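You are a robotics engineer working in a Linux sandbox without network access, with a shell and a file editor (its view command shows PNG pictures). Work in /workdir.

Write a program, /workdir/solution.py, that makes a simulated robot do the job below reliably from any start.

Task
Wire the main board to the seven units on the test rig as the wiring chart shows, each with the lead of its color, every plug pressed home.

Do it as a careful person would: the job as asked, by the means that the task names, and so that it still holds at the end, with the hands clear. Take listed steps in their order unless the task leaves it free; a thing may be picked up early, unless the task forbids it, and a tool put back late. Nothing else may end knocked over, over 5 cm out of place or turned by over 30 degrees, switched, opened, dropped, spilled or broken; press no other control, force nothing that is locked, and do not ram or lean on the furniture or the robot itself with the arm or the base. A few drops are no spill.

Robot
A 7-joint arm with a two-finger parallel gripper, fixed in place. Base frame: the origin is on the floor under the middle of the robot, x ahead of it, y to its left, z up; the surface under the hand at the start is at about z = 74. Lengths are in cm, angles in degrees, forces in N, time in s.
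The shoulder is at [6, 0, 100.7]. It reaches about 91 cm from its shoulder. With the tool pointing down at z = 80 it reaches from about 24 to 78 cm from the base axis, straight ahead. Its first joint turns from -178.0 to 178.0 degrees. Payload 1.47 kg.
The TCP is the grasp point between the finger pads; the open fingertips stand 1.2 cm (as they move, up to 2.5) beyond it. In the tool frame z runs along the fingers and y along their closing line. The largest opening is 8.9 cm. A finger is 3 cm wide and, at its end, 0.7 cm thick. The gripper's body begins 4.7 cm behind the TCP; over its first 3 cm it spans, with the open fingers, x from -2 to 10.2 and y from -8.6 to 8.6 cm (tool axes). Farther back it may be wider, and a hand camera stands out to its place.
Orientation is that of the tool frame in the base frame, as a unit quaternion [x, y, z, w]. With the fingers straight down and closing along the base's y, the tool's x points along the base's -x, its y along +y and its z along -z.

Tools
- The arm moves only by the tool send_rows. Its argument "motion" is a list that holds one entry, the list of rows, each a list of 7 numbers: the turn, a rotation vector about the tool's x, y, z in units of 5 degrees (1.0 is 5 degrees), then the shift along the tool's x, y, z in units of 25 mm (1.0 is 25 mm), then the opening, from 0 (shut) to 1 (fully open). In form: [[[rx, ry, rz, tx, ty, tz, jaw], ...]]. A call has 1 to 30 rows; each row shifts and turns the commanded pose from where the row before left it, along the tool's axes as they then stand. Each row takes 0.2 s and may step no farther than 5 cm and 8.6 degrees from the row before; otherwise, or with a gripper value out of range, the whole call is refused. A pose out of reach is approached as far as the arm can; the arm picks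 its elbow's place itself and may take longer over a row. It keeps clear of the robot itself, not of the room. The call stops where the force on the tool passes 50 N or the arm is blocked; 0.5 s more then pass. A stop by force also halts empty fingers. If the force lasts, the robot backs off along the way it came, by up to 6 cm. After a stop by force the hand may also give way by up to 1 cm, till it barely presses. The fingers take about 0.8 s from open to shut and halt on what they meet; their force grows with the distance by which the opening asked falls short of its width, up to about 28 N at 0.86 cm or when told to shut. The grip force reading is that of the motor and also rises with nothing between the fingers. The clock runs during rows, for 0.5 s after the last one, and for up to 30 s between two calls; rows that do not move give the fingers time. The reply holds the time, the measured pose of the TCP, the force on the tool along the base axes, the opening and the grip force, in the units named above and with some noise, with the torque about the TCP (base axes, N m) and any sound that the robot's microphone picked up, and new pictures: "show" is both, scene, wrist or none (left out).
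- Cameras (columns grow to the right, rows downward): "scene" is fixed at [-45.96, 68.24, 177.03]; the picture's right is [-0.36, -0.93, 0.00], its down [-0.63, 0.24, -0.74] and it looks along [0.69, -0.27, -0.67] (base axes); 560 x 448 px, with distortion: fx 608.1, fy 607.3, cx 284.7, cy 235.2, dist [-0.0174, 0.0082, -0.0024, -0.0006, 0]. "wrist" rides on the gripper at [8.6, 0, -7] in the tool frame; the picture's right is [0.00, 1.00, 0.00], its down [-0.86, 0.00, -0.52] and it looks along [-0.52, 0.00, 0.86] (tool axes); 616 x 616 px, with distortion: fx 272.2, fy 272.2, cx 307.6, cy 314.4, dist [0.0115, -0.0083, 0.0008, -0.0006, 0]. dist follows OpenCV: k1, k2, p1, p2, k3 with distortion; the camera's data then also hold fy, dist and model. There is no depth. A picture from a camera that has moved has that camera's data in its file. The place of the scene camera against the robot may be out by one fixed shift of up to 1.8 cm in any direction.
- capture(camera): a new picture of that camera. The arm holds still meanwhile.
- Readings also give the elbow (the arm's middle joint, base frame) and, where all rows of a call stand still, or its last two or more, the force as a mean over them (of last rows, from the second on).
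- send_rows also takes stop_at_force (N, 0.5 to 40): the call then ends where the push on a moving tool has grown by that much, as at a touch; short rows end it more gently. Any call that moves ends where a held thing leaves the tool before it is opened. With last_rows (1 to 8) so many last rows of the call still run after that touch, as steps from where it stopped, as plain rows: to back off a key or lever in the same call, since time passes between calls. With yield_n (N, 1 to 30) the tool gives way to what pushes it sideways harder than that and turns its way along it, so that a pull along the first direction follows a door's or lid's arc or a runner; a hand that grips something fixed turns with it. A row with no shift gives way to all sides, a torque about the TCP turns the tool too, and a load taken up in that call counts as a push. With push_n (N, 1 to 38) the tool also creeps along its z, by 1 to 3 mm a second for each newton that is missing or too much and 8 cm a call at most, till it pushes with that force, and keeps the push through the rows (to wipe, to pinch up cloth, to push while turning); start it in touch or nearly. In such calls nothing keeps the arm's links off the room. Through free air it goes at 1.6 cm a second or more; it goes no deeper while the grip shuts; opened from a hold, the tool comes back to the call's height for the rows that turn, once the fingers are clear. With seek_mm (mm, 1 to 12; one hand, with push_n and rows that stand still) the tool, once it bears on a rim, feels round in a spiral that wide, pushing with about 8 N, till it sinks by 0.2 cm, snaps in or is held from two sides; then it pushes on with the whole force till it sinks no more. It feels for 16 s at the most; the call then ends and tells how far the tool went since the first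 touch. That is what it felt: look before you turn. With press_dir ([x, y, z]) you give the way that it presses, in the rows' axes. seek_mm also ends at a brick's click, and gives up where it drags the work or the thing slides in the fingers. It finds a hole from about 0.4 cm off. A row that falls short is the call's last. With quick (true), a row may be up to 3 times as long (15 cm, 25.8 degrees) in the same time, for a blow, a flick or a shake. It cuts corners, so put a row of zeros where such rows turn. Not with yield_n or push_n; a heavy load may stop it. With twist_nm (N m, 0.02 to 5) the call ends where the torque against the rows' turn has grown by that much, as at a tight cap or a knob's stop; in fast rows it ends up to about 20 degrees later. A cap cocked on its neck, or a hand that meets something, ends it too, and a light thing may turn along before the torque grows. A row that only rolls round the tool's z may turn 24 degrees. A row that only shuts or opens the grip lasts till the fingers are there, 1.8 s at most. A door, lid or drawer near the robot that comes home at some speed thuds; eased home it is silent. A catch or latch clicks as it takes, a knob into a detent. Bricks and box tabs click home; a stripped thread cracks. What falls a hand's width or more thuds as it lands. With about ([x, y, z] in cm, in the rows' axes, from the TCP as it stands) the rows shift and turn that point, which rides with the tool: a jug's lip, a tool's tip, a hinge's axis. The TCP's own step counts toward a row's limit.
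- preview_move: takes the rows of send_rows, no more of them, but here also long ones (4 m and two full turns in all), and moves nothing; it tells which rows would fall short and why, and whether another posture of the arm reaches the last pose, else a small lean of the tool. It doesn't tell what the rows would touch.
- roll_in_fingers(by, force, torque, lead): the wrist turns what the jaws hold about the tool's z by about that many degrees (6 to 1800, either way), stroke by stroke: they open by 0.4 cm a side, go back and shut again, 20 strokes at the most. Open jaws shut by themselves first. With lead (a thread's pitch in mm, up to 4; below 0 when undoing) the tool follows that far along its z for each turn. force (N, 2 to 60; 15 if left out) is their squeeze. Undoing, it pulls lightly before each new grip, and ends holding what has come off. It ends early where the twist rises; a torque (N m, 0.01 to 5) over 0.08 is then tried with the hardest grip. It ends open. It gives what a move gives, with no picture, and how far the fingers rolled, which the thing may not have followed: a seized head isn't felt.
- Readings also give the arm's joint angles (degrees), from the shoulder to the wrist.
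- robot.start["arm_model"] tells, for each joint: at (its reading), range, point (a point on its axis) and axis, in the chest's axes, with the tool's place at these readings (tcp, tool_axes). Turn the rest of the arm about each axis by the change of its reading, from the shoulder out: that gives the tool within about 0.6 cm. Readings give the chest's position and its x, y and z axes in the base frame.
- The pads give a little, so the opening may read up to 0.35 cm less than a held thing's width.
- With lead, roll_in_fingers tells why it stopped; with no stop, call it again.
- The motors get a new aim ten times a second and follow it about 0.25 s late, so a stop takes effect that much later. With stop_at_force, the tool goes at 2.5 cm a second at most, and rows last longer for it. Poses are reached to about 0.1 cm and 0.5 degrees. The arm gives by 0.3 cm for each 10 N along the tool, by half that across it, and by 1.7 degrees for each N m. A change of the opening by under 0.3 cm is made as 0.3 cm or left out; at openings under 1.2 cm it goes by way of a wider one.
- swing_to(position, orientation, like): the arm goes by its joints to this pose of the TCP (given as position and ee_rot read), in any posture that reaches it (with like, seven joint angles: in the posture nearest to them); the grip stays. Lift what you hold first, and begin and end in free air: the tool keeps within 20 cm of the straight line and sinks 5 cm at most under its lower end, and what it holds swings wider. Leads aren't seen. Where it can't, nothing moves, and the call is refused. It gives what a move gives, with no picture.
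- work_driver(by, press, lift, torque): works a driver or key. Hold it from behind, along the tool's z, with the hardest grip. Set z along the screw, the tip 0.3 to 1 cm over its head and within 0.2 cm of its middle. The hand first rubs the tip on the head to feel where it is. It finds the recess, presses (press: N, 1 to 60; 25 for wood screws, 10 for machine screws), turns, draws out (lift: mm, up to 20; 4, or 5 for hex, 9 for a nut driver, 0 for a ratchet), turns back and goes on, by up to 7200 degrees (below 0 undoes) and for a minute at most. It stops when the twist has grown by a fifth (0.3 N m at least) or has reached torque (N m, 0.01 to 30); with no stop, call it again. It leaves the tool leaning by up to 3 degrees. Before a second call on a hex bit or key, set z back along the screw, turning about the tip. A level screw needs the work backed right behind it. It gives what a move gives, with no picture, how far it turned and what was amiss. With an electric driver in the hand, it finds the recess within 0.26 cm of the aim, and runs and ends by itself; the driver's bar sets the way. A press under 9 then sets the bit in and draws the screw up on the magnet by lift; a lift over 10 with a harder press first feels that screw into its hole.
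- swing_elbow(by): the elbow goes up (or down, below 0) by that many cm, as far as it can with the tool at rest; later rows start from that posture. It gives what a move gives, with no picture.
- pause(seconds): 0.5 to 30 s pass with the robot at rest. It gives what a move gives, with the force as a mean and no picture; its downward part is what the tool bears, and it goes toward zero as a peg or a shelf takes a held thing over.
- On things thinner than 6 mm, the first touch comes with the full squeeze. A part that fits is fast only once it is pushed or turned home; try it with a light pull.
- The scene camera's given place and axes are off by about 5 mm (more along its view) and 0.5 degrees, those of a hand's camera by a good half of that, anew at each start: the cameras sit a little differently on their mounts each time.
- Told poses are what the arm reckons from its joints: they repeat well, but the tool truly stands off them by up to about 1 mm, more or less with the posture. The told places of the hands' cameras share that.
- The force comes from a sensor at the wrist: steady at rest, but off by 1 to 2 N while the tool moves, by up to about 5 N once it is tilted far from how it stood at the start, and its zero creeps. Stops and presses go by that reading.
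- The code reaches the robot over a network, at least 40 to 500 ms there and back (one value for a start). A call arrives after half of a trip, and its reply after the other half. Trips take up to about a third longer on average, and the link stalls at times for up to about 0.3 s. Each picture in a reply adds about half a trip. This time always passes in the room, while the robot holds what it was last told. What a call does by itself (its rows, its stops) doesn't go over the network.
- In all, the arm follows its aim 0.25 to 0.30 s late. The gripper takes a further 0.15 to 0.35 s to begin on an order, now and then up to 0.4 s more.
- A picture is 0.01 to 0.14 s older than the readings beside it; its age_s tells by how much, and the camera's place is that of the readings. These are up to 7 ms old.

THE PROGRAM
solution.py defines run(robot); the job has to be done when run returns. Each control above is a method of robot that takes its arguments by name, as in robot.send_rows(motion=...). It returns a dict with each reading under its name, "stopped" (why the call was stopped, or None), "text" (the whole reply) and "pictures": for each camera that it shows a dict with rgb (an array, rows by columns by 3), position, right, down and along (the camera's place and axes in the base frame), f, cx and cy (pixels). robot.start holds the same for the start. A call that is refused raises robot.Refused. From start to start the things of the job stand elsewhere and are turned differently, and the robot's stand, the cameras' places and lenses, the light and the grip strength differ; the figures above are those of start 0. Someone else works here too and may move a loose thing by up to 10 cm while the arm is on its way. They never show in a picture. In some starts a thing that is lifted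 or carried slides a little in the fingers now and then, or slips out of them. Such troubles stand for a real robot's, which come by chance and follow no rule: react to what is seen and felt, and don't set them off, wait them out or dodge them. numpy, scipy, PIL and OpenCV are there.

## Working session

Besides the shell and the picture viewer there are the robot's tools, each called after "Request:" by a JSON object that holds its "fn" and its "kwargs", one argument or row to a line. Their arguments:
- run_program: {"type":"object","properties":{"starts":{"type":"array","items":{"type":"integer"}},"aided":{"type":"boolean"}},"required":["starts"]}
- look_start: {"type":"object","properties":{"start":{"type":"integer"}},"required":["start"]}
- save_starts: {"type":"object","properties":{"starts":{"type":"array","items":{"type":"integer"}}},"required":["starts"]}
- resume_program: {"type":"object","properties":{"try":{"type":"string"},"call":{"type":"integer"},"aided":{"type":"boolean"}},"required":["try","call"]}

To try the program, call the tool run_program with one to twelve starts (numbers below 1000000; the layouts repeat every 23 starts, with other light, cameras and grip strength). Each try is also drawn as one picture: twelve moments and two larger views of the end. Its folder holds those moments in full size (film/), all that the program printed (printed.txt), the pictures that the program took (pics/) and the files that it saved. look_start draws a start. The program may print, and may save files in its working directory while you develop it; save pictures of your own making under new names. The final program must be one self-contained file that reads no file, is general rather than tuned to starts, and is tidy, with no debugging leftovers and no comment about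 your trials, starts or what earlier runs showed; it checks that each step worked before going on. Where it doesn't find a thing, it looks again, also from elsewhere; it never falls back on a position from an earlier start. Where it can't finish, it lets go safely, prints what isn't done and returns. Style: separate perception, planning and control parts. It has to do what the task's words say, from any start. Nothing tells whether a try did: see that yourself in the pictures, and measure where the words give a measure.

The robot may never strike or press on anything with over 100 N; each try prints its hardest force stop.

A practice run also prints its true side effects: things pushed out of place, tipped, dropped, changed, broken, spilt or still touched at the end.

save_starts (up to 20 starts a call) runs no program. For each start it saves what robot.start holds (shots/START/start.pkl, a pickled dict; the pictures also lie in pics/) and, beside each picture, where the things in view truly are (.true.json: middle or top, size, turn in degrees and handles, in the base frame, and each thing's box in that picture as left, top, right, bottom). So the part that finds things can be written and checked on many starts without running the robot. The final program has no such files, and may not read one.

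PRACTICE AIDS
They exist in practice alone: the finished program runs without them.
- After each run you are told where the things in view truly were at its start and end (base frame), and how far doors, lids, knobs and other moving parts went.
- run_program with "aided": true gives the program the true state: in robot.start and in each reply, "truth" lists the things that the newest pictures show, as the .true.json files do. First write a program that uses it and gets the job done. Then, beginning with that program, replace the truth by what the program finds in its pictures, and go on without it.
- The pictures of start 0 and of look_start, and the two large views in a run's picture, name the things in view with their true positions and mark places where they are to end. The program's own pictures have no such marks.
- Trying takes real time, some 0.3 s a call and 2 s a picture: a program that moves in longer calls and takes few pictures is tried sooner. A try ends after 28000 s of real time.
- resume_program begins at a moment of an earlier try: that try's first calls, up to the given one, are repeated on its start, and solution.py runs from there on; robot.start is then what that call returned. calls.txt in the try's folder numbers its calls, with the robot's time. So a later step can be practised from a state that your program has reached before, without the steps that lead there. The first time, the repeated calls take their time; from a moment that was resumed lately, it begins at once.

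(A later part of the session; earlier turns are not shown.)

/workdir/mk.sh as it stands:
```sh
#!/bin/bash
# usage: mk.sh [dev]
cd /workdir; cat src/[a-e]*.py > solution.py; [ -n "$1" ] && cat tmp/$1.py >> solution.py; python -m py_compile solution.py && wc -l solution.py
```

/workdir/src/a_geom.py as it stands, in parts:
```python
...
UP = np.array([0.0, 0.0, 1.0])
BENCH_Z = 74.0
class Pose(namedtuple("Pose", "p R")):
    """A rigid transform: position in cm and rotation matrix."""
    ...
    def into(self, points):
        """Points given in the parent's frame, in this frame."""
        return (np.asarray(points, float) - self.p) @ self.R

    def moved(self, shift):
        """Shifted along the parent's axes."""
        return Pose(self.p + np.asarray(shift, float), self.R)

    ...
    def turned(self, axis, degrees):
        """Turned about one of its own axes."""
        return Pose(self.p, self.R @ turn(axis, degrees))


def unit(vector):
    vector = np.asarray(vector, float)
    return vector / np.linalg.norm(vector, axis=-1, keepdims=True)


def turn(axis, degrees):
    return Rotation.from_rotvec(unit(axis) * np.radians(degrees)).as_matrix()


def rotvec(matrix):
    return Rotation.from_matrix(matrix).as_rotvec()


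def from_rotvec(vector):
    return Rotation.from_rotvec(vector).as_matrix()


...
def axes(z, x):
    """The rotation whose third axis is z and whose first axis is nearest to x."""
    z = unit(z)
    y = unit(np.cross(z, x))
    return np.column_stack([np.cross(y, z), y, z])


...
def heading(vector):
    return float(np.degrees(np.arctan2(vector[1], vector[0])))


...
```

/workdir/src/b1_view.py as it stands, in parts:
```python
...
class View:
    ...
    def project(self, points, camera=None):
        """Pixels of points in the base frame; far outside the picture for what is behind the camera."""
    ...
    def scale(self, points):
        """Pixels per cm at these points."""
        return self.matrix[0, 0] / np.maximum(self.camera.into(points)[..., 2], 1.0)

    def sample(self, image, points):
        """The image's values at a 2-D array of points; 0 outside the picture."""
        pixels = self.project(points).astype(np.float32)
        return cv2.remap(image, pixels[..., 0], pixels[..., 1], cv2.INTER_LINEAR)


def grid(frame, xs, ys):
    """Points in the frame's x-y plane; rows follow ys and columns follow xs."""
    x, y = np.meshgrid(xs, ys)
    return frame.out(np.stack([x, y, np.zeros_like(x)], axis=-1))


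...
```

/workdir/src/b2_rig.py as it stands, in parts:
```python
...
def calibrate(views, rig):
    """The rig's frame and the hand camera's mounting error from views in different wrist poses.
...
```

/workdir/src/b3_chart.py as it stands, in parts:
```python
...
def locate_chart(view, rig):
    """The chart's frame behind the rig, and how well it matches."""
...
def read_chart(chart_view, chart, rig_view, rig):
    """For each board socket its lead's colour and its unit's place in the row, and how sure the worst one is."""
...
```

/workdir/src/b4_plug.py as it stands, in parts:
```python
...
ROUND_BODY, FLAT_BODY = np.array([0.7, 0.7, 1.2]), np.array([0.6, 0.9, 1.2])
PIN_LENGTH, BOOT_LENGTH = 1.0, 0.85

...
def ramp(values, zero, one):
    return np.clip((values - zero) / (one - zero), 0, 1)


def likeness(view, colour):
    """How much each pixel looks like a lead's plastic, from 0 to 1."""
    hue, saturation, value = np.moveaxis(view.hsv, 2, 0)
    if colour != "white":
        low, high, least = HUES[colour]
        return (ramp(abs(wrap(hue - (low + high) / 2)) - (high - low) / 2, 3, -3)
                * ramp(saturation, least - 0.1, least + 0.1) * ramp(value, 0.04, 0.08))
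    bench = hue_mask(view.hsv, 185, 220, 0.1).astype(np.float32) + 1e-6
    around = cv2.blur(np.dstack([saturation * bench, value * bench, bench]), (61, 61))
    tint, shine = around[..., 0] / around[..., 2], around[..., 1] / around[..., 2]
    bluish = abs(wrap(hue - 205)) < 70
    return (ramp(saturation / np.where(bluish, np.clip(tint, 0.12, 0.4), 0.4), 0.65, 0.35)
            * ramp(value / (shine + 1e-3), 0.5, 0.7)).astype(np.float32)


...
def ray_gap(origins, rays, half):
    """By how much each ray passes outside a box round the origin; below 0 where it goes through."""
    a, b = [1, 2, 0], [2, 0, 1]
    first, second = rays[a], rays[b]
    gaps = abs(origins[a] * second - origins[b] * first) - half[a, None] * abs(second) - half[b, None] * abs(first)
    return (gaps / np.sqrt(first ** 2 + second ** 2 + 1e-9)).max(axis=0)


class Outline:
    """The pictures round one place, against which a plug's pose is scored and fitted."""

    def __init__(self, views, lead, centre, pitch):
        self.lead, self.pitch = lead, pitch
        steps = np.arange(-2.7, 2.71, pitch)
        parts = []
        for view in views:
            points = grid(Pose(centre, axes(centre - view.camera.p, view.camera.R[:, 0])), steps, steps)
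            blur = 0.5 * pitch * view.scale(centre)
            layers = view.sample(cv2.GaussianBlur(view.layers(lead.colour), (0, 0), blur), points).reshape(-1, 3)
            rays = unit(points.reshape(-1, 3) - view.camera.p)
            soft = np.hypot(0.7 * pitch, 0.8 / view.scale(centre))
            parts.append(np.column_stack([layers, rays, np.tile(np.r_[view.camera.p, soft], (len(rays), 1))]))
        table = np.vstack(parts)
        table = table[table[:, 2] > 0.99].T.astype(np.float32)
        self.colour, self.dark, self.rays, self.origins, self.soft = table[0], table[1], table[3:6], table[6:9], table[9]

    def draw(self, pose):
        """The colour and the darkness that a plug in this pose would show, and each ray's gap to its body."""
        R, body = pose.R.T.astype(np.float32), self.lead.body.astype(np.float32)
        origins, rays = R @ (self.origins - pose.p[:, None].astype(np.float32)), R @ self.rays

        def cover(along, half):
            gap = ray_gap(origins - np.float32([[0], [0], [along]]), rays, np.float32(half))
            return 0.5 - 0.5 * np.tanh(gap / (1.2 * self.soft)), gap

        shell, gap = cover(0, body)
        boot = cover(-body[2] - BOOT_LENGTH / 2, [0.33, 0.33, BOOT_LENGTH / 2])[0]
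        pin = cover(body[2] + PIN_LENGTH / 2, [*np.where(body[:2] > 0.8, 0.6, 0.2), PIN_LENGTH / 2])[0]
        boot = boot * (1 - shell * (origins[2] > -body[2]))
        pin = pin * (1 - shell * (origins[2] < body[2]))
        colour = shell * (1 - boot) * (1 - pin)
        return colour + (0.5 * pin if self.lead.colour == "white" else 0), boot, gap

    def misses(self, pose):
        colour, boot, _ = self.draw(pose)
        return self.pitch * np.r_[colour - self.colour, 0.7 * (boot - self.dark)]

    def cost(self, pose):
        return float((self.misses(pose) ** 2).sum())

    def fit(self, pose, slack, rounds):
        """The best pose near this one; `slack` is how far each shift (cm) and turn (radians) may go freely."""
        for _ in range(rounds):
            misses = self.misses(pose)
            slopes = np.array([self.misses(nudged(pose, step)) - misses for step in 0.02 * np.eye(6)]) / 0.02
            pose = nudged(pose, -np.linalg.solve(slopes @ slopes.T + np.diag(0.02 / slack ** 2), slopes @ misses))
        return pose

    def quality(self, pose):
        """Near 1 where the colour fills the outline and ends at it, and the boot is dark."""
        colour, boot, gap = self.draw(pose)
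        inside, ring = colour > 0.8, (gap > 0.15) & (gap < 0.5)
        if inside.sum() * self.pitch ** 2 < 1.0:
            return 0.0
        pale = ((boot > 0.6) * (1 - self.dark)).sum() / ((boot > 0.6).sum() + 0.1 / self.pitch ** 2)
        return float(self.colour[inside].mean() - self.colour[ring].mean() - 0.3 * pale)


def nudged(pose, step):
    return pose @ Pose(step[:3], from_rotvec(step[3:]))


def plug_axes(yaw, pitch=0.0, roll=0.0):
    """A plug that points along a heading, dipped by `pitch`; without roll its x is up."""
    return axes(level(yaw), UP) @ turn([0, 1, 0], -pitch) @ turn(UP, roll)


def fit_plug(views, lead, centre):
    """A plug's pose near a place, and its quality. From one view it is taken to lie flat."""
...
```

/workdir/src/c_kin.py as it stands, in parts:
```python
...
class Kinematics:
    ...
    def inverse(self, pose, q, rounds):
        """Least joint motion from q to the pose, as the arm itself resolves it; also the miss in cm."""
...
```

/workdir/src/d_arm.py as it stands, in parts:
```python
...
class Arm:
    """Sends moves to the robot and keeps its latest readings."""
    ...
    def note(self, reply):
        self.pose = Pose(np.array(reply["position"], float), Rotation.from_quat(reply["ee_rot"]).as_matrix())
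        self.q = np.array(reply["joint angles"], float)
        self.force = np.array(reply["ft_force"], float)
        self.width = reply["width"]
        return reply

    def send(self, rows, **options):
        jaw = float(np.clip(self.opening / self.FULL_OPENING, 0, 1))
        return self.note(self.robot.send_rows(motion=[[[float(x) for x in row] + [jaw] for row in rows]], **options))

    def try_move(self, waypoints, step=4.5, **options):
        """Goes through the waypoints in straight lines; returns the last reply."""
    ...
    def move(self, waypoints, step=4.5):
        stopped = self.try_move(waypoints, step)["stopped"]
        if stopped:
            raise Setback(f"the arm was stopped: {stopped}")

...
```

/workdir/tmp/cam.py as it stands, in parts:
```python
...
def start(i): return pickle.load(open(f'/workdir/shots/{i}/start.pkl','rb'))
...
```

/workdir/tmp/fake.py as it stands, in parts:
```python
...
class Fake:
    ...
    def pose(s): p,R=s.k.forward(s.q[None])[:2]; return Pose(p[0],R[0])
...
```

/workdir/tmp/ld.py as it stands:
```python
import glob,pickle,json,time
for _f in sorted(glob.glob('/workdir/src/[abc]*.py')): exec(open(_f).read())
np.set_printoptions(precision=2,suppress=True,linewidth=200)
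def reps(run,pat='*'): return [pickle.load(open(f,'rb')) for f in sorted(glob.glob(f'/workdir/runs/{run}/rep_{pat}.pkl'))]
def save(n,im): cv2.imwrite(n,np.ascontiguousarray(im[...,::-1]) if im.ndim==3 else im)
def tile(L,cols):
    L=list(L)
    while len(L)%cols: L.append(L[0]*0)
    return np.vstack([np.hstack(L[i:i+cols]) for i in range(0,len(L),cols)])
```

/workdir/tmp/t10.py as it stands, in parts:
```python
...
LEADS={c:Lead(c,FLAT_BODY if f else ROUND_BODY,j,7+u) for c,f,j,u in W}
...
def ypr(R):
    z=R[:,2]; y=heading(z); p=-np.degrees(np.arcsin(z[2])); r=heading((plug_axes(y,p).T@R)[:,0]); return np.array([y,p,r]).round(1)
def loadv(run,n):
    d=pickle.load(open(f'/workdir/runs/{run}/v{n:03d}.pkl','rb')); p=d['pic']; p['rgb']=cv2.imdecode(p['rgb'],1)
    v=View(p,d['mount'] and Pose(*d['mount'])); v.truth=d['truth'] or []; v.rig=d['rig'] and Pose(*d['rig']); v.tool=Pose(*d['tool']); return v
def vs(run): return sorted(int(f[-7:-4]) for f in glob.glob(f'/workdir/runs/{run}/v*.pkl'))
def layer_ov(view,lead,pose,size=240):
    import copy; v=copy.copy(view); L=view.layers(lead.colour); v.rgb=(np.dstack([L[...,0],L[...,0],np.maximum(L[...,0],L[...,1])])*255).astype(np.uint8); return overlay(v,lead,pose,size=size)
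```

```bash
cd /workdir && cat > tmp/e8.py <<'E'


def run(robot):
    import pickle
    np.set_printoptions(precision=2,suppress=True,linewidth=220)
    a=Arm.__new__(Arm); a.robot=robot; a.opening=0; a.mount=None; a.note(robot.start)
    def tr(r): return [(t['centre'],t['yaw'],t['tilt']) for t in r['truth'] if t['name']=='purple plug' and t['centre'][2]>77]
    c=np.array([59.8,-5.23,86.0]); goal=np.array([59.67,-5.33,79.0])
    base=Pose(goal-[0,0,2.2],turn([1,0,0],9))@Pose(c-turn([1,0,0],-5)@[0,0,2.2],np.eye(3)).inverse()@a.pose
    a.try_move([base.moved([0,0,2.4])],step=2.5); r=a.try_move([base.moved([0,0,1.3])],step=2.5,show='wrist'); print(tr(r))
    r=a.send([np.zeros(6)]*3); F0=np.array(r['mean force']); log=[(np.zeros(3),r)]; cmd=np.zeros(3); F=np.zeros(3); R=a.pose.R; p0=a.pose.p
    for i in range(16):
        d=np.r_[0.02*F[:2]-0.2*(a.pose.p-p0)[:2]*(F[2]>3),-0.2]; cmd=cmd+d
        r=a.send([np.r_[0,0,0,R.T@d/2.5]]+[np.zeros(6)]*3,show='wrist' if i%3==2 else 'none'); F=np.array(r['mean force'])-F0
        print(cmd,a.pose.p-base.p,np.degrees(rotvec(a.pose.R@R.T)).round(1),F.round(1),r.get('heard') or '',tr(r) if i%3==2 else '')
        r.pop('pictures'); log.append((cmd,r))
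        if r.get('heard') or F[2]>36: break
    pickle.dump((robot.start['arm_model'],log),open('log.pkl','wb'))
    r=a.send([np.r_[0,0,0,R.T@(a.pose.p-p0-cmd)/2.5]]+[np.zeros(6)]*3,show='wrist'); print(a.pose.p-base.p,r['mean force'],tr(r))
E
./mk.sh e8
```

```text
1338 solution.py
```

Request:
{"fn": "resume_program", "kwargs": {
  "try": "007_start11",
  "call": 33,
  "aided": true
}}

```text
start 11: the program ran to its end; ended at 74 s after 14 calls; force stops 0; side effects: mb purple lead b is still touched; picture: runs/011_start11/film.png
truly, at the start (base frame, cm): red lead middle [66.1, -37.4, 74.3]; red plug middle [52.1, -40.2, 74.7], turned -80.0 degrees; red plug middle [80.2, -34.9, 74.7], turned -79.0 degrees; blue lead middle [69.2, 31.0, 74.3]; blue plug middle [54.9, 30.7, 74.7], turned -89.0 degrees; blue plug middle [83.5, 31.1, 74.7], turned -89.0 degrees; white lead middle [62.2, 20.8, 74.3]; white plug middle [48.1, 18.7, 74.6], turned -82.0 degrees; white plug middle [76.4, 22.7, 74.6], turned -82.0 degrees; yellow lead middle [56.4, -38.0, 74.5]; yellow plug middle [42.2, -36.1, 74.7], turned -98.0 degrees; yellow plug middle [70.5, -40.1, 74.7], turned -98.0 degrees; purple lead middle [58.4, -44.7, 74.3]; purple plug middle [44.1, -45.5, 74.6], turned -87.0 degrees; purple plug middle [72.7, -44.1, 74.6], turned -87.0 degrees; orange lead middle [68.5, 24.4, 74.3]
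truly, at the end (base frame, cm): red lead middle [66.1, -37.4, 74.3]; red plug middle [52.1, -40.2, 74.7], turned -80.0 degrees; red plug middle [80.2, -34.9, 74.7], turned -79.0 degrees; blue lead middle [69.2, 31.0, 74.3]; blue plug middle [54.9, 30.7, 74.7], turned -89.0 degrees; blue plug middle [83.5, 31.1, 74.7], turned -89.0 degrees; white lead middle [62.2, 20.8, 74.3]; white plug middle [48.1, 18.7, 74.6], turned -82.0 degrees; white plug middle [76.4, 22.7, 74.6], turned -82.0 degrees; yellow lead middle [56.4, -38.0, 74.5]; yellow plug middle [42.2, -36.1, 74.7], turned -98.0 degrees; purple lead middle [56.3, -14.6, 80.1]; purple plug middle [48.6, -24.7, 74.9], turned -51.0 degrees; purple plug middle [59.7, -5.4, 79.0], turned 1.0 degrees; orange lead middle [68.5, 24.4, 74.3]; orange plug middle [54.2, 24.0, 74.7], turned -89.0 degrees
[([59.8, -5.5, 80.3], 5.0, 5)]
[ 0.   0.  -0.2] [ 0.07 -0.03  1.12] [0. 0. 0.] [ 0.1 -0.1 -0.1]  
[ 0.  -0.  -0.4] [ 0.11 -0.04  0.94] [-0.1  0.1 -0. ] [ 0.1 -0.5  0.1]  
[ 0.   -0.01 -0.6 ] [ 0.11 -0.02  0.91] [-0.2  0.  -0. ] [-1.2 -0.4  3.4]  [([59.8, -5.5, 79.9], 4.0, 4)]
[-0.02 -0.02 -0.8 ] [ 0.07 -0.    0.89] [-0.5 -0.5 -0.2] [-2.2 -0.1  7. ]  
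[-0.06 -0.03 -1.  ] [0.06 0.01 0.86] [-0.5 -0.5 -0.2] [-3.2  0.8  9.1]  
[-0.12 -0.02 -1.2 ] [0.08 0.05 0.84] [-0.7 -0.6 -0.1] [-3.8  0.1 12.2]  [([59.8, -5.5, 79.9], 3.0, 3)]
[-0.2  -0.03 -1.4 ] [0.07 0.06 0.82] [-0.7 -0.8 -0.2] [-3.9  0.4 15.1]  
[-0.27 -0.04 -1.6 ] [0.02 0.06 0.42] [-0.5 -0.8 -0.1] [-3.1  1.4 15.1]  
[-0.32 -0.03 -1.8 ] [0.02 0.07 0.38] [-0.7 -0.8 -0.1] [-1.2  0.8 13.4]  [([59.7, -5.4, 79.4], 1.0, 1)]
[-0.33 -0.04 -2.  ] [ 0.03  0.05 -0.04] [-0.5 -0.8 -0. ] [-1.   0.7 12.8] snap 
[ 0.06  0.03 -0.03] [0.65, -0.1, 0.47] [([59.7, -5.4, 79.0], 1.0, 2)]
```

```bash
cd /workdir && cat > tmp/x_push.py <<'E'


def setup(robot,colour):
    global a,COL
    np.set_printoptions(precision=2,suppress=True,linewidth=220)
    a=Arm.__new__(Arm); a.robot=robot; a.opening=0; a.mount=None; a.note(robot.start); COL=colour
def tr(r): return [(t['centre'],t['yaw'],t['tilt']) for t in r['truth'] if t['name']==COL+' plug' and t['centre'][2]>77][0]
def shift(d,rows=3,**k): return a.send([np.r_[0,0,0,a.pose.R.T@d/2.5]]+[np.zeros(6)]*rows,**k)
def push(tool,side,limit=24,stop=None,verbose=False):
    """tool: seated pose; side: level unit vector to the camera"""
    across=np.cross(UP,side)
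    a.move([tool.moved(UP*1.5)]); a.move([tool.moved(UP*1.15)])
    F0=np.array(a.send([np.zeros(6)]*3)['mean force']); F=np.zeros(3); p0=a.pose.p; cmd=np.zeros(3); T=[]; res='limit'
    for i in range(14):
        off=a.pose.p-tool.p; deep=off[2]<0.55
        d=0.02*(F@across)*across+(0.02*(F@side) if deep else -0.8*off@side)*side-0.25*UP; cmd+=d
        r=shift(d); F=np.array(r['mean force'])-F0; off=a.pose.p-tool.p
        T.append(f'{off[2]:.2f}/{F[2]:.0f}')
        if verbose: print(off,F.round(1),r.get('heard'))
        if r.get('heard'): res=r['heard']; break
        if stop and off[2]<stop: res='in'; break
        if F[2]>limit: break
    print('  ',res,' '.join(T),'lat',np.array([off@side,off@across]),np.array([F@side,F@across]).round(1))
    d=a.pose.p-p0-cmd; shift(d)
    return res,F0
def pull(F0,most=30):
    T=[]; p0=a.pose.p; cmd=0
    for i in range(12):
        r=shift(0.25*UP,2); cmd+=0.25; F=np.array(r['mean force'])-F0; T.append(f"{(a.pose.p-p0)[2]:.2f}/{F[2]:.0f}{r.get('heard') or ''}")
        if (a.pose.p-p0)[2]>1.1 or F[2]<-most: break
    print('   pull',' '.join(T))
E
cat tmp/x_push.py > tmp/e9.py; cat >> tmp/e9.py <<'E'
def run(robot):
    setup(robot,'purple'); side=np.array([0,1.,0]); across=np.cross(UP,side)
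    c=np.array([59.8,-5.23,86.0]); tip=np.array([59.67,-5.33,76.8])
    base=Pose(tip,turn([1,0,0],8))@Pose(c-turn([1,0,0],-5)@[0,0,2.2],np.eye(3)).inverse()@a.pose
    def tilted(P,deg): return Pose(tip,turn([1,0,0],deg))@Pose(tip,np.eye(3)).inverse()@P
    for k,(s,t) in enumerate(((0,0),(0,.15),(0,-.15),(.15,0),(-.15,0),(0,.3),(0,-.3),(.3,0),(-.3,0))):
        tool=base.moved(s*side+t*across)
        print('trial',s,t,tr(a.try_move([tool.moved(UP*1.5)],step=2.5,show='wrist')))
        res,F0=push(tool,side)
        if res=='snap':
            r=a.send([np.zeros(6)]*2,show='wrist'); print('   seated',tr(r),np.array(r['mean force'])-F0)
            base=tilted(a.pose,3)
        pull(F0)
E
./mk.sh e9
```

```text
1363 solution.py
```

Request:
{"fn": "resume_program", "kwargs": {
  "try": "007_start11",
  "call": 33,
  "aided": true
}}

```text
start 11: the program ran to its end; ended at 267 s after 172 calls; force stops 0; side effects: mb purple lead b is still touched; picture: runs/012_start11/film.png
truly, at the start (base frame, cm): red lead middle [66.1, -37.4, 74.3]; red plug middle [52.1, -40.2, 74.7], turned -80.0 degrees; red plug middle [80.2, -34.9, 74.7], turned -79.0 degrees; blue lead middle [69.2, 31.0, 74.3]; blue plug middle [54.9, 30.7, 74.7], turned -89.0 degrees; blue plug middle [83.5, 31.1, 74.7], turned -89.0 degrees; white lead middle [62.2, 20.8, 74.3]; white plug middle [48.1, 18.7, 74.6], turned -82.0 degrees; white plug middle [76.4, 22.7, 74.6], turned -82.0 degrees; yellow lead middle [56.4, -38.0, 74.5]; yellow plug middle [42.2, -36.1, 74.7], turned -98.0 degrees; yellow plug middle [70.5, -40.1, 74.7], turned -98.0 degrees; purple lead middle [58.4, -44.7, 74.3]; purple plug middle [44.1, -45.5, 74.6], turned -87.0 degrees; purple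 plug middle [72.7, -44.1, 74.6], turned -87.0 degrees; orange lead middle [68.5, 24.4, 74.3]
truly, at the end (base frame, cm): red lead middle [66.1, -37.4, 74.3]; red plug middle [52.1, -40.2, 74.7], turned -80.0 degrees; red plug middle [80.2, -34.9, 74.7], turned -79.0 degrees; blue lead middle [69.2, 31.0, 74.3]; blue plug middle [54.9, 30.7, 74.7], turned -89.0 degrees; blue plug middle [83.5, 31.1, 74.7], turned -89.0 degrees; white lead middle [62.2, 20.8, 74.3]; white plug middle [48.1, 18.7, 74.6], turned -82.0 degrees; white plug middle [76.4, 22.7, 74.6], turned -82.0 degrees; yellow lead middle [56.4, -38.0, 74.5]; yellow plug middle [42.2, -36.1, 74.7], turned -98.0 degrees; purple lead middle [55.6, -14.7, 81.4]; purple plug middle [48.3, -24.9, 75.0], turned -41.0 degrees; purple plug middle [59.8, -5.9, 81.1], turned -1.0 degrees; orange lead middle [68.5, 24.4, 74.3]; orange plug middle [54.2, 24.0, 74.7], turned -89.0 degrees
trial 0 0 ([59.7, -5.4, 80.5], 5.0, 4)
   snap 0.93/0 0.85/3 0.81/7 0.74/11 0.61/12 0.39/13 -0.04/10 lat [ 0.09 -0.05] [1.6 0.4]
   seated ([59.7, -5.4, 79.0], 1.0, 1) [ 0.7  -0.62  0.26]
   pull 0.01/-5 0.21/-9 0.84/0pop 0.95/0 1.21/0
trial 0 0.15 ([59.6, -5.6, 80.6], 1.0, 1)
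   snap 0.89/1 0.86/4 0.82/7 0.57/8 0.47/11 0.40/13 -0.02/11 lat [ 0.08 -0.14] [0.9 1.3]
   seated ([59.7, -5.4, 79.0], 1.0, 2) [ 0.4  -0.19  0.43]
   pull 0.01/-4 0.24/-8 0.84/1pop 1.01/-0 1.25/-0
trial 0 -0.15 ([59.8, -5.5, 80.5], 1.0, 5)
   limit 0.90/-0 0.86/4 0.85/7 0.87/13 0.87/16 0.85/20 0.66/21 0.52/23 0.37/24 lat [0.09 0.01] [1.5 4.2]
   pull 0.21/0 0.48/-0 0.73/-0 0.96/0 1.18/-0
trial 0.15 0 ([59.7, -5.4, 81.0], 0.0, 4)
   snap 0.89/0 0.65/-0 0.41/1 0.29/4 0.23/7 0.15/11 0.00/12 -0.06/14 -0.49/11 lat [0.04 0.04] [ 0.2 -0.4]
   seated ([59.7, -5.4, 79.0], 0.0, 1) [ 0.93 -0.4   0.49]
   pull 0.01/-4 0.25/-9 0.84/1pop 0.96/-0 1.24/-0
trial -0.15 0 ([59.7, -5.6, 80.5], 0.0, 4)
   snap 0.95/-0 0.82/2 0.72/4 0.68/7 0.52/11 0.48/14 0.41/17 -0.00/16 lat [0.17 0.  ] [1.8 1.8]
   seated ([59.7, -5.5, 79.0], 0.0, 4) [0.87 0.06 0.38]
   pull 0.01/-4 0.09/-8 0.78/-1pop 0.97/-0 1.15/-0
trial 0 0.3 ([59.4, -5.7, 80.6], 0.0, 5)
   limit 0.86/1 0.85/6 0.85/9 0.84/14 0.82/18 0.81/21 0.66/22 0.38/22 0.37/25 lat [ 0.01 -0.07] [1.6 2.7]
   pull 0.21/-0 0.40/-0 0.72/-0 0.95/-0 1.18/-0
trial 0 -0.3 ([60.0, -5.6, 81.0], -1.0, 4)
   limit 0.90/-0 0.68/-0 0.39/-0 0.37/3 0.36/9 0.40/13 0.38/17 0.37/20 0.36/24 0.23/28 lat [0.17 0.01] [0.1 6.3]
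   pull 0.20/-0 0.47/0 0.69/-0 0.93/-0 1.17/-0
trial 0.3 0 ([59.7, -5.4, 81.2], -1.0, 2)
   snap 0.92/0 0.66/0 0.46/0 0.25/2 0.09/4 0.05/8 -0.08/10 -0.15/13 -0.23/15 -0.64/12 lat [-0.02  0.05] [-0.8  1.2]
   seated ([59.7, -5.4, 79.0], -1.0, 1) [ 0.83 -0.86  0.62]
   pull 0.01/-4 0.18/-8 0.83/-1pop 1.03/-0 1.27/0
trial -0.3 0 ([59.7, -5.8, 80.5], -1.0, 2)
   limit 0.95/-0 0.89/4 0.88/8 0.87/13 0.87/16 0.85/21 0.83/24 0.82/27 lat [ 0.05 -0.09] [-1.1  4.1]
   pull 0.21/0 0.44/-0 0.70/0 0.95/0 1.23/0
```

```bash
cd /workdir && cat > tmp/t20.py <<'E'
exec(open('/workdir/tmp/t10.py').read())
import re
def cases(run):
    out=[]
    for l in open(f'/workdir/runs/{run}/log.txt'):
        m=re.match(r'\[(\d+) \d+s\] inspect (\w+) \[(.*?)\]',l)
        if m:
            n=int(m[1]); V=[k for k in vs(run) if k<=n][-2:]; out.append((run,V,m[2],np.array(m[3].split(),float)))
    return out
def truth_pose(v,colour,near):
    c=[t for t in v.truth if t['name']==colour+' plug' and np.linalg.norm(t['centre']-near)<2]
    return c and c[0]
E
cat > tmp/t21.py <<'E'
exec(open('/workdir/tmp/t20.py').read())
C=cases('007_start1')+cases('007_start11')
L=[]
for i in (0,2,3,5,9,15):
    run,V,col,p=C[i]; views=[loadv(run,n) for n in V]; p=views[0].rig.out(p); lead=LEADS[col]
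    pose,q=fit_plug(views,lead,p); print(i,run,col,ypr(pose.R),pose.p,truth_pose(views[0],col,p))
    for v in views:
        c=v.project(pose.p); s=v.scale(pose.p)*2.6; k=260/(2*s); M=np.array([[k,0,130-k*c[0]],[0,k,130-k*c[1]]]); L.append(cv2.warpAffine(v.rgb,M,(260,260),flags=cv2.INTER_CUBIC))
        L.append(layer_ov(v,lead,pose,size=260))
save('tmp/a.png',tile(L,4))
E
python tmp/t21.py
```

```text
0 007_start1 purple [-4.4 -4.2 71.5] [ 65.1  -57.15  74.52] {'name': 'purple plug', 'centre': [65.2, -57.1, 74.6], 'size': [1.8, 1.2, 4.2], 'yaw': -95.0, 'tilt': 90, 'foot_top_z': [74.0, 75.2]}
2 007_start1 white [ -4.   -3.2 -11.6] [59.9  13.14 74.72] {'name': 'white plug', 'centre': [60.0, 13.3, 74.6], 'size': [1.8, 1.2, 4.2], 'yaw': -94.0, 'tilt': 90, 'foot_top_z': [74.0, 75.2]}
3 007_start1 white [-34.6 -30.6  -9.9] [35.98  1.48 75.39] {'name': 'white plug', 'centre': [35.9, 1.6, 75.1], 'size': [1.8, 1.2, 4.2], 'yaw': -130.0, 'tilt': 62, 'foot_top_z': [73.6, 76.6]}
5 007_start1 green [ 4.1 -9.2 90.4] [57.08 33.71 74.51] []
9 007_start1 blue [-174.9   28.9   12.8] [ 34.57 -19.69  75.25] {'name': 'blue plug', 'centre': [34.5, -19.7, 75.3], 'size': [1.4, 1.4, 4.2], 'yaw': -22.0, 'tilt': 60, 'foot_top_z': [73.5, 77.1]}
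15 007_start11 green [ 5.2 -0.8  4.3] [72.09 34.   74.53] []
```

View /workdir/tmp/a.png

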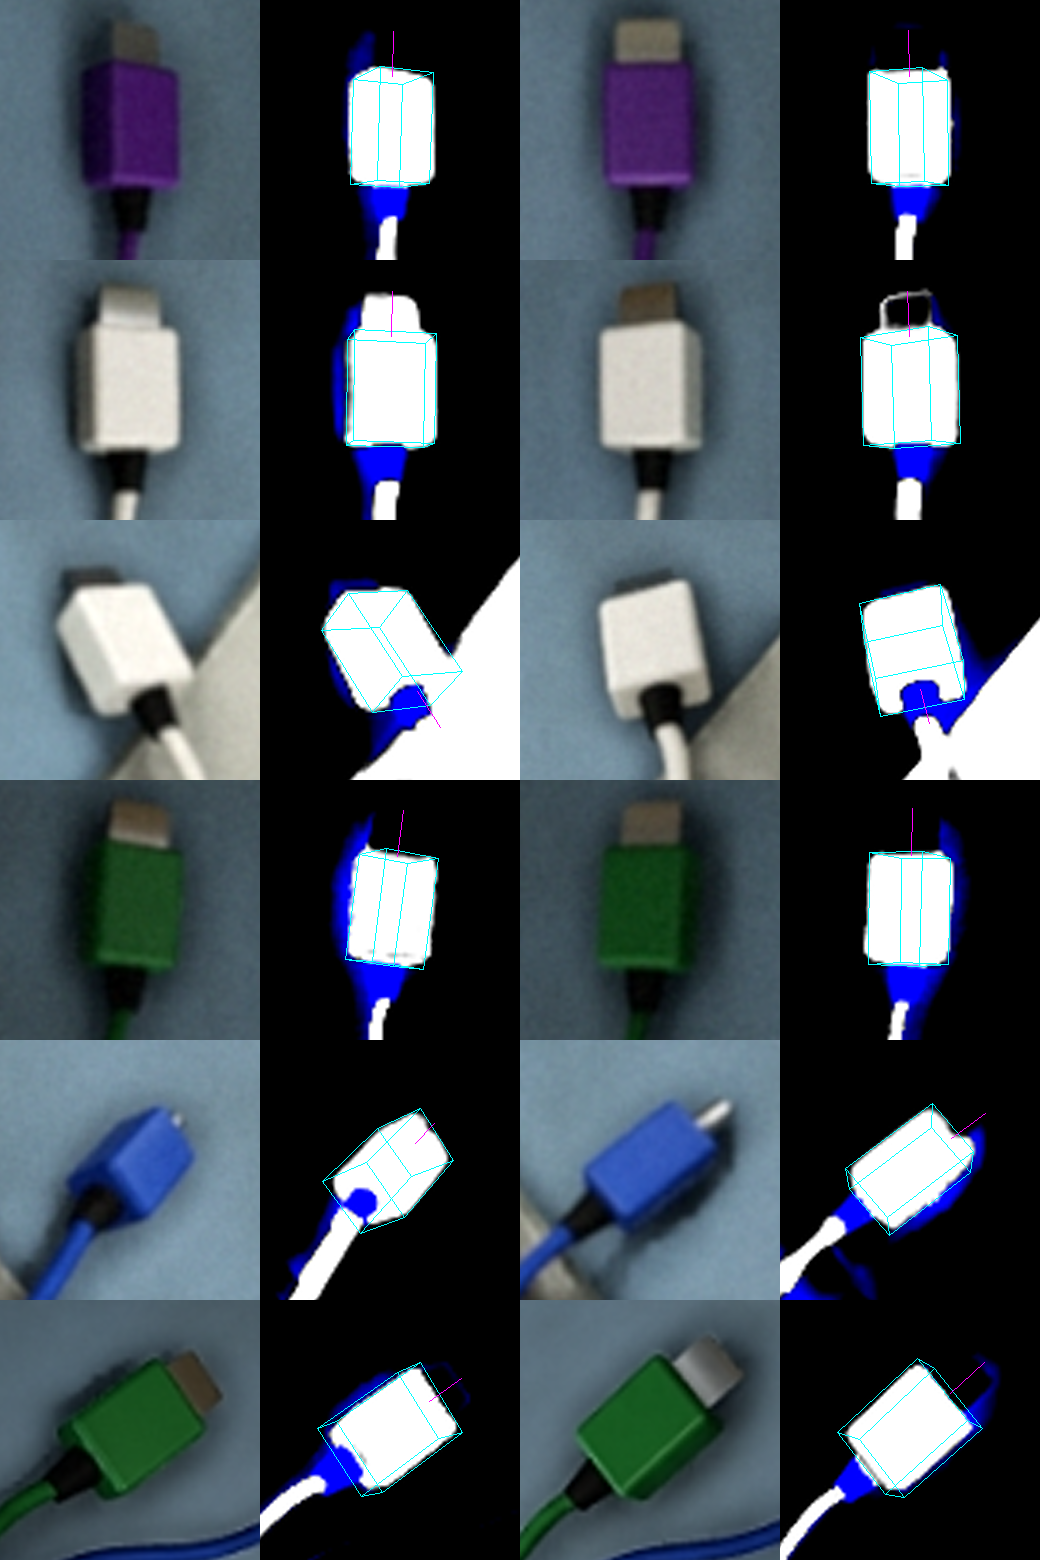

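```bash
cd /workdir && python - <<'E'
import re
s=open('src/b4_plug.py').read()
a=s.index('class Outline:'); b=s.index('def nudged')
new='''class Outline:
    """The pictures round one place, against which a plug's pose is scored and fitted."""

    def __init__(self, views, lead, centre, pitch):
        self.lead, self.pitch = lead, pitch
        steps = np.arange(-2.7, 2.71, pitch)
        parts = []
        for view in views:
            points = grid(Pose(centre, axes(centre - view.camera.p, view.camera.R[:, 0])), steps, steps)
            blur = 0.5 * pitch * view.scale(centre)
            layers = view.sample(cv2.GaussianBlur(view.layers(lead.colour), (0, 0), blur), points).reshape(-1, 3)
            rays = unit(points.reshape(-1, 3) - view.camera.p)
            soft = np.hypot(0.7 * pitch, 0.8 / view.scale(centre))
            parts.append(np.column_stack([layers, rays, np.tile(np.r_[view.camera.p, soft], (len(rays), 1))]))
        table = np.vstack(parts)
        table = table[table[:, 2] > 0.99].T.astype(np.float32)
        self.colour, self.dark, self.rays, self.origins, self.soft = table[0], table[1], table[3:6], table[6:9], table[9]

    def draw(self, pose):
        """Where a plug in this pose shows its body, its boot and its pin, and each ray's gap to its body."""
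        R, body = pose.R.T.astype(np.float32), self.lead.body
        origins, rays = R @ (self.origins - pose.p[:, None].astype(np.float32)), R @ self.rays

        def cover(along, half, rounding):
            gap = ray_gap(origins - np.float32([[0], [0], [along]]), rays, np.float32(half) - rounding) - rounding
            return 0.5 - 0.5 * np.tanh(gap / (1.2 * self.soft)), gap

        shell, gap = cover(0, body - SHRINK, ROUNDING)
        boot = cover(-body[2] - BOOT_LENGTH / 2, [BOOTR, BOOTR, BOOT_LENGTH / 2], 0.25)[0]
        pin = cover(body[2] + PIN_LENGTH / 2, [*np.where(body[:2] > 0.8, 0.6, 0.2), PIN_LENGTH / 2], 0.12)[0]
        boot = boot * (1 - shell * (origins[2] > -body[2]))
        pin = pin * (1 - shell * (origins[2] < body[2]))
        return shell * (1 - boot) * (1 - pin), boot, pin, gap

    def misses(self, pose):
        shell, boot, pin, _ = self.draw(pose)
        colour = (shell - self.colour) * (1 - (pin if self.lead.colour == "white" else 0))
        return self.pitch * np.r_[colour, WD * np.maximum(boot - self.dark, -LEAK * self.dark)]

    def cost(self, pose):
        return float((self.misses(pose) ** 2).sum())

    def fit(self, pose, slack, rounds):
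        """The best pose near this one; `slack` is how far each shift (cm) and turn (radians) may go freely."""
        for _ in range(rounds):
            misses = self.misses(pose)
            slopes = np.array([self.misses(nudged(pose, step)) - misses for step in 0.02 * np.eye(6)]) / 0.02
            pose = nudged(pose, -np.linalg.solve(slopes @ slopes.T + np.diag(0.02 / slack ** 2), slopes @ misses))
        return pose

    def quality(self, pose):
        """Near 1 where the colour fills the outline and ends at it, and the boot is dark."""
        colour, boot, _, gap = self.draw(pose)
        inside, ring = colour > 0.8, (gap > 0.15) & (gap < 0.5)
        if inside.sum() * self.pitch ** 2 < 1.0:
            return 0.0
        pale = ((boot > 0.6) * (1 - self.dark)).sum() / ((boot > 0.6).sum() + 0.1 / self.pitch ** 2)
        return float(self.colour[inside].mean() - self.colour[ring].mean() - 0.3 * pale)


'''
s=s[:a]+new+s[b:]
s=s.replace("PIN_LENGTH, BOOT_LENGTH = 1.0, 0.85","PIN_LENGTH, BOOT_LENGTH = 0.9, 0.9\nSHRINK, ROUNDING, BOOTR, WD, LEAK = 0.0, 0.2, 0.33, 0.7, 0.0")
open('src/b4_plug.py','w').write(s)
E
cat > tmp/t22.py <<'E'
exec(open('/workdir/tmp/t20.py').read())
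C=cases('007_start1')+cases('007_start11')
D=[]
for run,V,col,p in C:
    views=[loadv(run,n) for n in V]; p=views[0].rig.out(p); lead=LEADS[col]; t=truth_pose(views[0],col,p)
    if p[2]<74.95 :
        pose=fit_plug(views[:1],lead,np.r_[p[:2],74+lead.body[0]])[0]; D.append((col,views,lead,pose))
# size: lying flat, free height
for col,views,lead,pose in D:
    o=Outline(views,lead,pose.p,0.06); row=[]
    def f(x):
        global SHRINK,ROUNDING
        SHRINK=np.array([x[4],x[4],x[5]]); ROUNDING=np.float32(x[6]); P=pose.moved(x[:3]).turned([1,0,0],x[3]*10); return o.pitch*(o.draw(P)[0]-o.colour)*(1-o.draw(P)[2])
    def J(x): return np.column_stack([f(x+s)-f(x-s) for s in 0.01*np.eye(7)])/0.02
    r=least_squares(f,[0,0,0,0,0,0,0.2],J,max_nfev=15); print(col,'z',round(pose.p[2]+r.x[2]-74-lead.body[0],2),'shrink',r.x[4:6],'round',r.x[6].round(2))
E
python tmp/t22.py
```

```text
purple z 0.0 shrink [-0.   -0.03] round 0.34
purple z 0.05 shrink [-0.   -0.03] round 0.38
white z 0.17 shrink [-0.02 -0.05] round 0.25
green z -0.02 shrink [0.08 0.04] round 0.09
green z 0.07 shrink [0.   0.03] round 0.48
yellow z -0.03 shrink [ 0.03 -0.03] round 0.12
blue z -0.03 shrink [ 0.01 -0.02] round 0.12
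orange z -0.04 shrink [-0.   -0.03] round 0.22
red z -0.02 shrink [-0.02 -0.06] round 0.37
purple z -0.04 shrink [-0.01 -0.01] round 0.3
white z 0.3 shrink [ 0.02 -0.07] round 0.37
white z 0.26 shrink [ 0.08 -0.02] round 0.16
green z 0.1 shrink [0.03 0.02] round 0.3
green z -0.05 shrink [0.06 0.05] round 0.14
yellow z -0.08 shrink [-0.01 -0.03] round 0.26
blue z -0.05 shrink [-0.04 -0.04] round 0.26
orange z -0.02 shrink [-0.02 -0.02] round 0.26
red z -0.12 shrink [ 0.02 -0.  ] round 0.2
```

```bash
cd /workdir && cat > tmp/t23.py <<'E'
exec(open('/workdir/tmp/t20.py').read())
C=[c for c in cases('007_start1')+cases('007_start11') if c[2]=='white']
L=[]
for run,V,col,p in C[:2]+C[3:]:
    views=[loadv(run,n) for n in V]; p=views[0].rig.out(p); t=truth_pose(views[0],col,p); P=Pose(np.array(t['centre']),plug_axes(t['yaw']+90))
    for v in views:
        c=v.project(P.p); s=v.scale(P.p)*2.6; k=200/(2*s); M=np.array([[k,0,100-k*c[0]],[0,k,100-k*c[1]]]); im=cv2.warpAffine(v.rgb,M,(200,200),flags=cv2.INTER_CUBIC)
        L.append((255*(im/255.)**0.6).astype(np.uint8))
        if t['tilt']==90:
            pts=P.out([[0,y,0] for y in np.arange(-1.8,1.81,0.15)])[None]; h=v.sample(v.hsv,pts)[0]
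            print('H',h[:,0].round().astype(int)); print('S',(100*h[:,1]).round().astype(int)); print('V',(100*h[:,2]).round().astype(int)); print()
save('tmp/a.png',tile(L,4))
E
python tmp/t23.py
```

```text
H [203 202 203 202 202 200 161  92  52  44  43  42  46  44  45  39  44  49  49  45  56 187 198 200 201]
S [28 27 27 29 32 29 10  9  9  8  6  6  5  5  5  6  6  6  5  5  3 10 25 27 27]
V [53 50 46 39 29 17 20 28 43 73 87 88 88 89 88 88 89 89 89 90 79 48 41 45 48]

H [204 205 204 203 203 196  53  48  40  40  39  44  42  40  41  47  40  40  64 107 178 207 204 201 201]
S [29 30 31 31 28 12  3  5  6  6  6  6  7  6  5  6  6  6  6  5  9 24 28 29 28]
V [48 47 45 42 39 44 72 83 83 84 83 83 83 83 83 83 84 79 55 46 37 29 31 36 41]

H [ 14  19  20  14   4  13  15  22  33  36  35  34  35  35  36  35  33  33  35  57 188 197 198 197 198]
S [71 88 83 91 83 40 40 28 11 10 10 10 10 10 10 10 10  9  8  4 13 19 19 20 20]
V [20 60 79 34  6 30 41 50 88 96 97 97 97 97 97 98 98 97 97 76 46 47 50 55 58]

H [209  15  18  17  19  29  34  34  36  36  35  36  34  34  36  36  40  54 137 198 201 202 200 199 199]
S [15 35 78 88 44 11 10 10 10 10 10 10 10 10 10 10  9  8  4 18 23 22 22 22 22]
V [43 47 63 49 56 94 94 94 94 94 95 95 95 95 95 96 83 57 55 39 42 47 50 53 54]

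H [213  13  18  18   8  14  17  23  31  34  34  35  36  35  35  34  35  35  36  66 188 197 197 197 199]
S [14 68 88 83 91 52 50 31 12 10 10 10 10 10 10 10 10 10  9  5 11 19 20 20 19]
V [24 22 59 72 30 33 36 49 88 97 97 97 97 97 97 97 98 98 98 78 44 47 51 55 59]

H [201 195  14  18  18  24  34  35  35  35  35  34  34  36  36  35  37  49 100 194 199 201 201 201 201]
S [22 15 45 81 62 17 10 10 10 10 10 10 10 10 10 10 10  9  4 15 23 23 22 22 22]
V [44 40 45 59 63 92 91 90 90 91 91 92 92 92 92 93 85 58 52 37 38 42 47 50 51]
```

View /workdir/tmp/a.png

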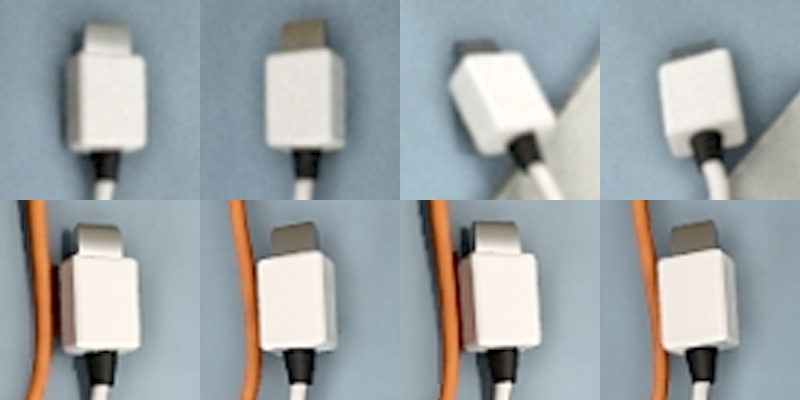

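```bash
cd /workdir && python - <<'E'
s=open('src/b4_plug.py').read()
s=s.replace("SHRINK, ROUNDING, BOOTR, WD, LEAK = 0.0, 0.2, 0.33, 0.7, 0.0","SHRINK, ROUNDING, BOOTR, WD, LEAK = 0.0, 0.25, 0.33, 0.7, 0.0")
s=s.replace("ramp(value / (shine + 1e-3), 0.5, 0.7)","ramp(value / (shine + 1e-3), 0.3, 0.5)")
a=s.index('    def fit(self, pose, slack'); b=s.index('    def quality')
s=s[:a]+'''    def fit(self, pose, freedom, rounds, resting=False):
        """The best pose near this one. `freedom` lists the shifts (0 to 2) and turns (3 to 5) that it may make."""
        def nudged(step):
            moved = pose @ Pose(step[:3], from_rotvec(step[3:]))
            return moved.moved(-UP * hover(self.lead, moved)) if resting else moved

        basis = np.eye(6)[list(freedom)]
        for _ in range(rounds):
            misses = self.misses(nudged(np.zeros(6)))
            slopes = np.array([self.misses(nudged(0.02 * step)) - misses for step in basis]) / 0.02
            pose = nudged(-np.linalg.solve(slopes @ slopes.T + 0.02 * np.eye(len(basis)), slopes @ misses) @ basis)
        return pose

'''+s[b:]
a=s.index('def nudged(pose, step)'); b=s.index('def plug_axes')
s=s[:a]+'''def hover(lead, plug):
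    """How high a plug's lowest point is over the bench."""
    slopes = abs(plug.R[2])
    body, tip = slopes @ lead.body, -plug.R[2, 2] * (lead.body[2] + PIN_LENGTH) + 0.15
    return plug.p[2] - max(body, tip) - BENCH_Z


'''+s[b:]
open('src/b4_plug.py','w').write(s)
E
cat > tmp/t24.py <<'E'
exec(open('/workdir/tmp/t20.py').read())
C=cases('007_start1')+cases('007_start11')
for run,V,col,p in C:
    views=[loadv(run,n) for n in V]; p=views[0].rig.out(p); lead=LEADS[col]; t=truth_pose(views[0],col,p)
    rough=Outline(views,lead,p,0.2)
    G=[Pose(p,plug_axes(y,pt,r)) for y in range(0,360,20) for pt in (0,30,60) for r in (0,45,90,135)]
    best=min((rough.fit(g,range(6),5) for g in sorted(G,key=rough.cost)[:6]),key=rough.cost)
    o=Outline(views,lead,best.p,0.09)
    F=[o.fit(best.turned(UP,r),range(6),6) for r in (0,45,90,135)]; free=min(F,key=o.cost)
    Rr=[o.fit(best.turned(UP,r),range(6),6,True) for r in (0,45,90,135)]; rest=min(Rr,key=o.cost)
    Ly=[o.fit(Pose(best.p,plug_axes(heading(best.R[:,2]),0,r)),((1,2,3),(0,2,4))[r>0],5,True) for r in (0,90)]
    e=lambda P:(P.p-t['centre']) if t else ''
    print(f'{col:7s}',t and 90-t['tilt'],'free',ypr(free.R),f'{o.cost(free):.2f} h {hover(lead,free):.2f}',e(free),'rest',ypr(rest.R),f'{o.cost(rest):.2f}',e(rest),'lying',[round(o.cost(P),2) for P in Ly],e(Ly[0]),round(o.quality(rest),2))
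E
python tmp/t24.py
```

```text
purple  0 free [-4.8 -0.8  6.3] 0.71 h -0.09 [-0.07 -0.01  0.02] rest [  -5.1   -1.  -177.8] 0.74 [-0.07 -0.02  0.05] lying [0.73, 1.91] [-0.07 -0.03  0.  ] 0.95
purple  0 free [-4.3 -0.9  7.5] 0.71 h -0.07 [-0.07  0.01  0.06] rest [-4.3 -1.   5.1] 0.72 [-0.07  0.01  0.1 ] lying [0.74, 1.83] [-0.06 -0.02  0.  ] 0.96
white   0 free [  -3.6   -1.4 -169.7] 1.26 h -0.08 [-0.09 -0.15  0.1 ] rest [  -3.8   -3.3 -178.2] 1.19 [-0.09 -0.15  0.1 ] lying [1.27, 2.81] [-0.08 -0.15  0.  ] 0.87
white   28 free [ -35.2  -20.6 -176.8] 13.41 h 0.31 [ 0.12 -0.1   0.24] rest [-29.9 -22.1  19.7] 13.44 [ 0.1  -0.11  0.16] lying [14.93, 15.67] [ 0.15  0.04 -0.5 ] 0.53
white   28 free [ -36.1  -20.3 -171.3] 13.42 h 0.25 [ 0.12 -0.09  0.25] rest [-30.2 -21.9  19.7] 13.47 [ 0.11 -0.1   0.15] lying [14.93, 15.63] [ 0.16  0.05 -0.5 ] 0.52
green   [] free [  3.8  -4.4 154. ] 0.50 h -0.40  rest [  4.5   1.6 179.7] 0.60  lying [0.57, 1.37]  0.95
green   [] free [  5.7  -4.7 151.7] 0.69 h -0.37  rest [  5.5  -1.6 178. ] 0.88  lying [0.88, 1.25]  0.86
yellow  0 free [ 1.1  2.2 88.3] 0.96 h -0.09 [ 0.05 -0.15 -0.02] rest [  1.    1.2 177.1] 1.00 [ 0.05 -0.15  0.06] lying [0.97, 0.97] [ 0.05 -0.15  0.  ] 0.95
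blue    0 free [  -6.9    1.4 -179.5] 0.93 h -0.04 [-0.09 -0.12 -0.01] rest [ -6.9   0.2 180. ] 0.94 [-0.09 -0.12  0.  ] lying [0.94, 0.94] [-0.09 -0.12  0.  ] 0.96
blue    30 free [-173.9   29.9  102.4] 1.86 h -0.00 [0.03 0.02 0.02] rest [-173.9   29.8  102.3] 1.86 [0.03 0.02 0.02] lying [3.12, 3.09] [ 0.02 -0.08 -0.6 ] 0.9
orange  [] free [  -2.1    1.4 -179. ] 0.89 h -0.07  rest [  -1.9    0.5 -177.6] 0.92  lying [0.9, 0.9]  0.94
red     0 free [ 4.4  0.9 -5.5] 0.83 h -0.12 [-0.04 -0.09 -0.04] rest [4.9 1.7 4.7] 0.92 [-0.05 -0.06  0.09] lying [0.86, 0.86] [-0.05 -0.08  0.  ] 0.94
purple  0 free [ 3.2 -1.8  5.1] 0.65 h -0.13 [-0.11  0.02 -0.01] rest [   2.8   -1.8 -179.9] 0.69 [-0.11  0.01  0.04] lying [0.66, 1.98] [-0.12  0.02  0.  ] 0.98
white   0 free [ 7.4 -5.9 39. ] 1.37 h -0.20 [-0.16 -0.07  0.35] rest [  7.6  -2.4 160.2] 1.36 [-0.16 -0.05  0.32] lying [1.76, 1.99] [-0.12 -0.04  0.  ] 0.85
white   0 free [  9.6  -4.3 161.3] 1.29 h -0.11 [-0.08 -0.06  0.23] rest [  9.6  -1.4 162.1] 1.31 [-0.07 -0.07  0.28] lying [1.61, 1.9] [-0.04 -0.05  0.  ] 0.84
green   [] free [ 5.8 -1.6 -1.1] 1.08 h 0.01  rest [ 5.7 -1.8 -1.1] 1.08  lying [1.09, 2.14]  0.96
green   [] free [  6.5  -4.1 -28.1] 1.06 h -0.45  rest [   5.9   -1.1 -179.2] 1.17  lying [1.13, 2.05]  0.82
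yellow  0 free [-7.9  2.  89.3] 0.76 h -0.13 [-0.08  0.05 -0.08] rest [-7.8  2.8 -1.9] 0.91 [-0.08  0.05  0.08] lying [0.8, 0.8] [-0.09  0.05  0.  ] 0.94
blue    0 free [ 1.   1.5 92.1] 0.88 h -0.07 [-0.11  0.07 -0.02] rest [ 1.   1.9 92. ] 0.91 [-0.11  0.07  0.06] lying [0.88, 0.88] [-0.11  0.07  0.  ] 0.96
blue    16 free [-175.    11.9    3.3] 1.57 h 0.14 [-0.05  0.08  0.02] rest [-174.4   17.6   95. ] 1.57 [-0.03  0.08 -0.02] lying [2.25, 2.25] [-0.08  0.03 -0.4 ] 0.93
orange  [] free [3.2 1.3 1.4] 0.73 h -0.05  rest [ 3.1  1.3 91.4] 0.75  lying [0.74, 0.74]  0.97
orange  [] free [157.9  29.6   3.8] 1.67 h -0.05  rest [157.8  28.9  92.5] 1.67  lying [2.87, 2.87]  0.92
red     0 free [11.  -1.4 88.9] 0.94 h -0.17 [ 0.01  0.11 -0.13] rest [ 10.7  -1.4 176.7] 1.24 [-0.    0.11  0.07] lying [1.03, 1.03] [-0.05  0.09  0.  ] 0.94
```

```bash
cd /workdir && cat runs/007_start0/log.txt | cut -c1-200; cat > tmp/t25.py <<'E'
exec(open('/workdir/tmp/t20.py').read())
run='007_start0'; V=[loadv(run,n) for n in vs(run)]; print(vs(run))
top,front=V[0],V[1]
rig,mount,slots,ag=calibrate([top]+V[2:4],V[1].rig); front.camera=front.told@mount
chart,score=locate_chart(front,rig); print(rig.into(chart.p),heading((rig.R.T@chart.R)[:,0]),score); print(read_chart(front,chart,top,rig))
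print([t for t in front.truth if 'chart' in t['name']],chart.out([0,15,0]))
im=front.rgb.copy(); cv2.polylines(im,[front.project(chart.out([[-21,0,0],[21,0,0],[21,30,0],[-21,30,0]])).astype(np.int32)],True,(255,0,255),1)
save('tmp/a.png',np.hstack([top.rgb,im]))
E
python tmp/t25.py
```

```text
[1 4s]   swing [ 122.   -2. -106.  122.   19.   55.  -82.] off 7.0
[2 6s]   swing [ 153.   20. -132.  140.   47.   35.  -58.] off 5.0
[10 19s] SETBACK survey the chart could not be read w 8.88 q [ 95.  56. -90. 106.  64.  76. 125.]
[10 19s] end []
[4, 6, 8, 10]
[-8.06 24.89  0.  ] -0.13349343667603772 0.8191221
([('blue', 1), ('red', 0), ('purple', 4), ('yellow', 3), ('white', 2), ('green', 6), ('orange', 5)], np.float32(0.2896171))
[] [69.43 53.78 87.02]
```

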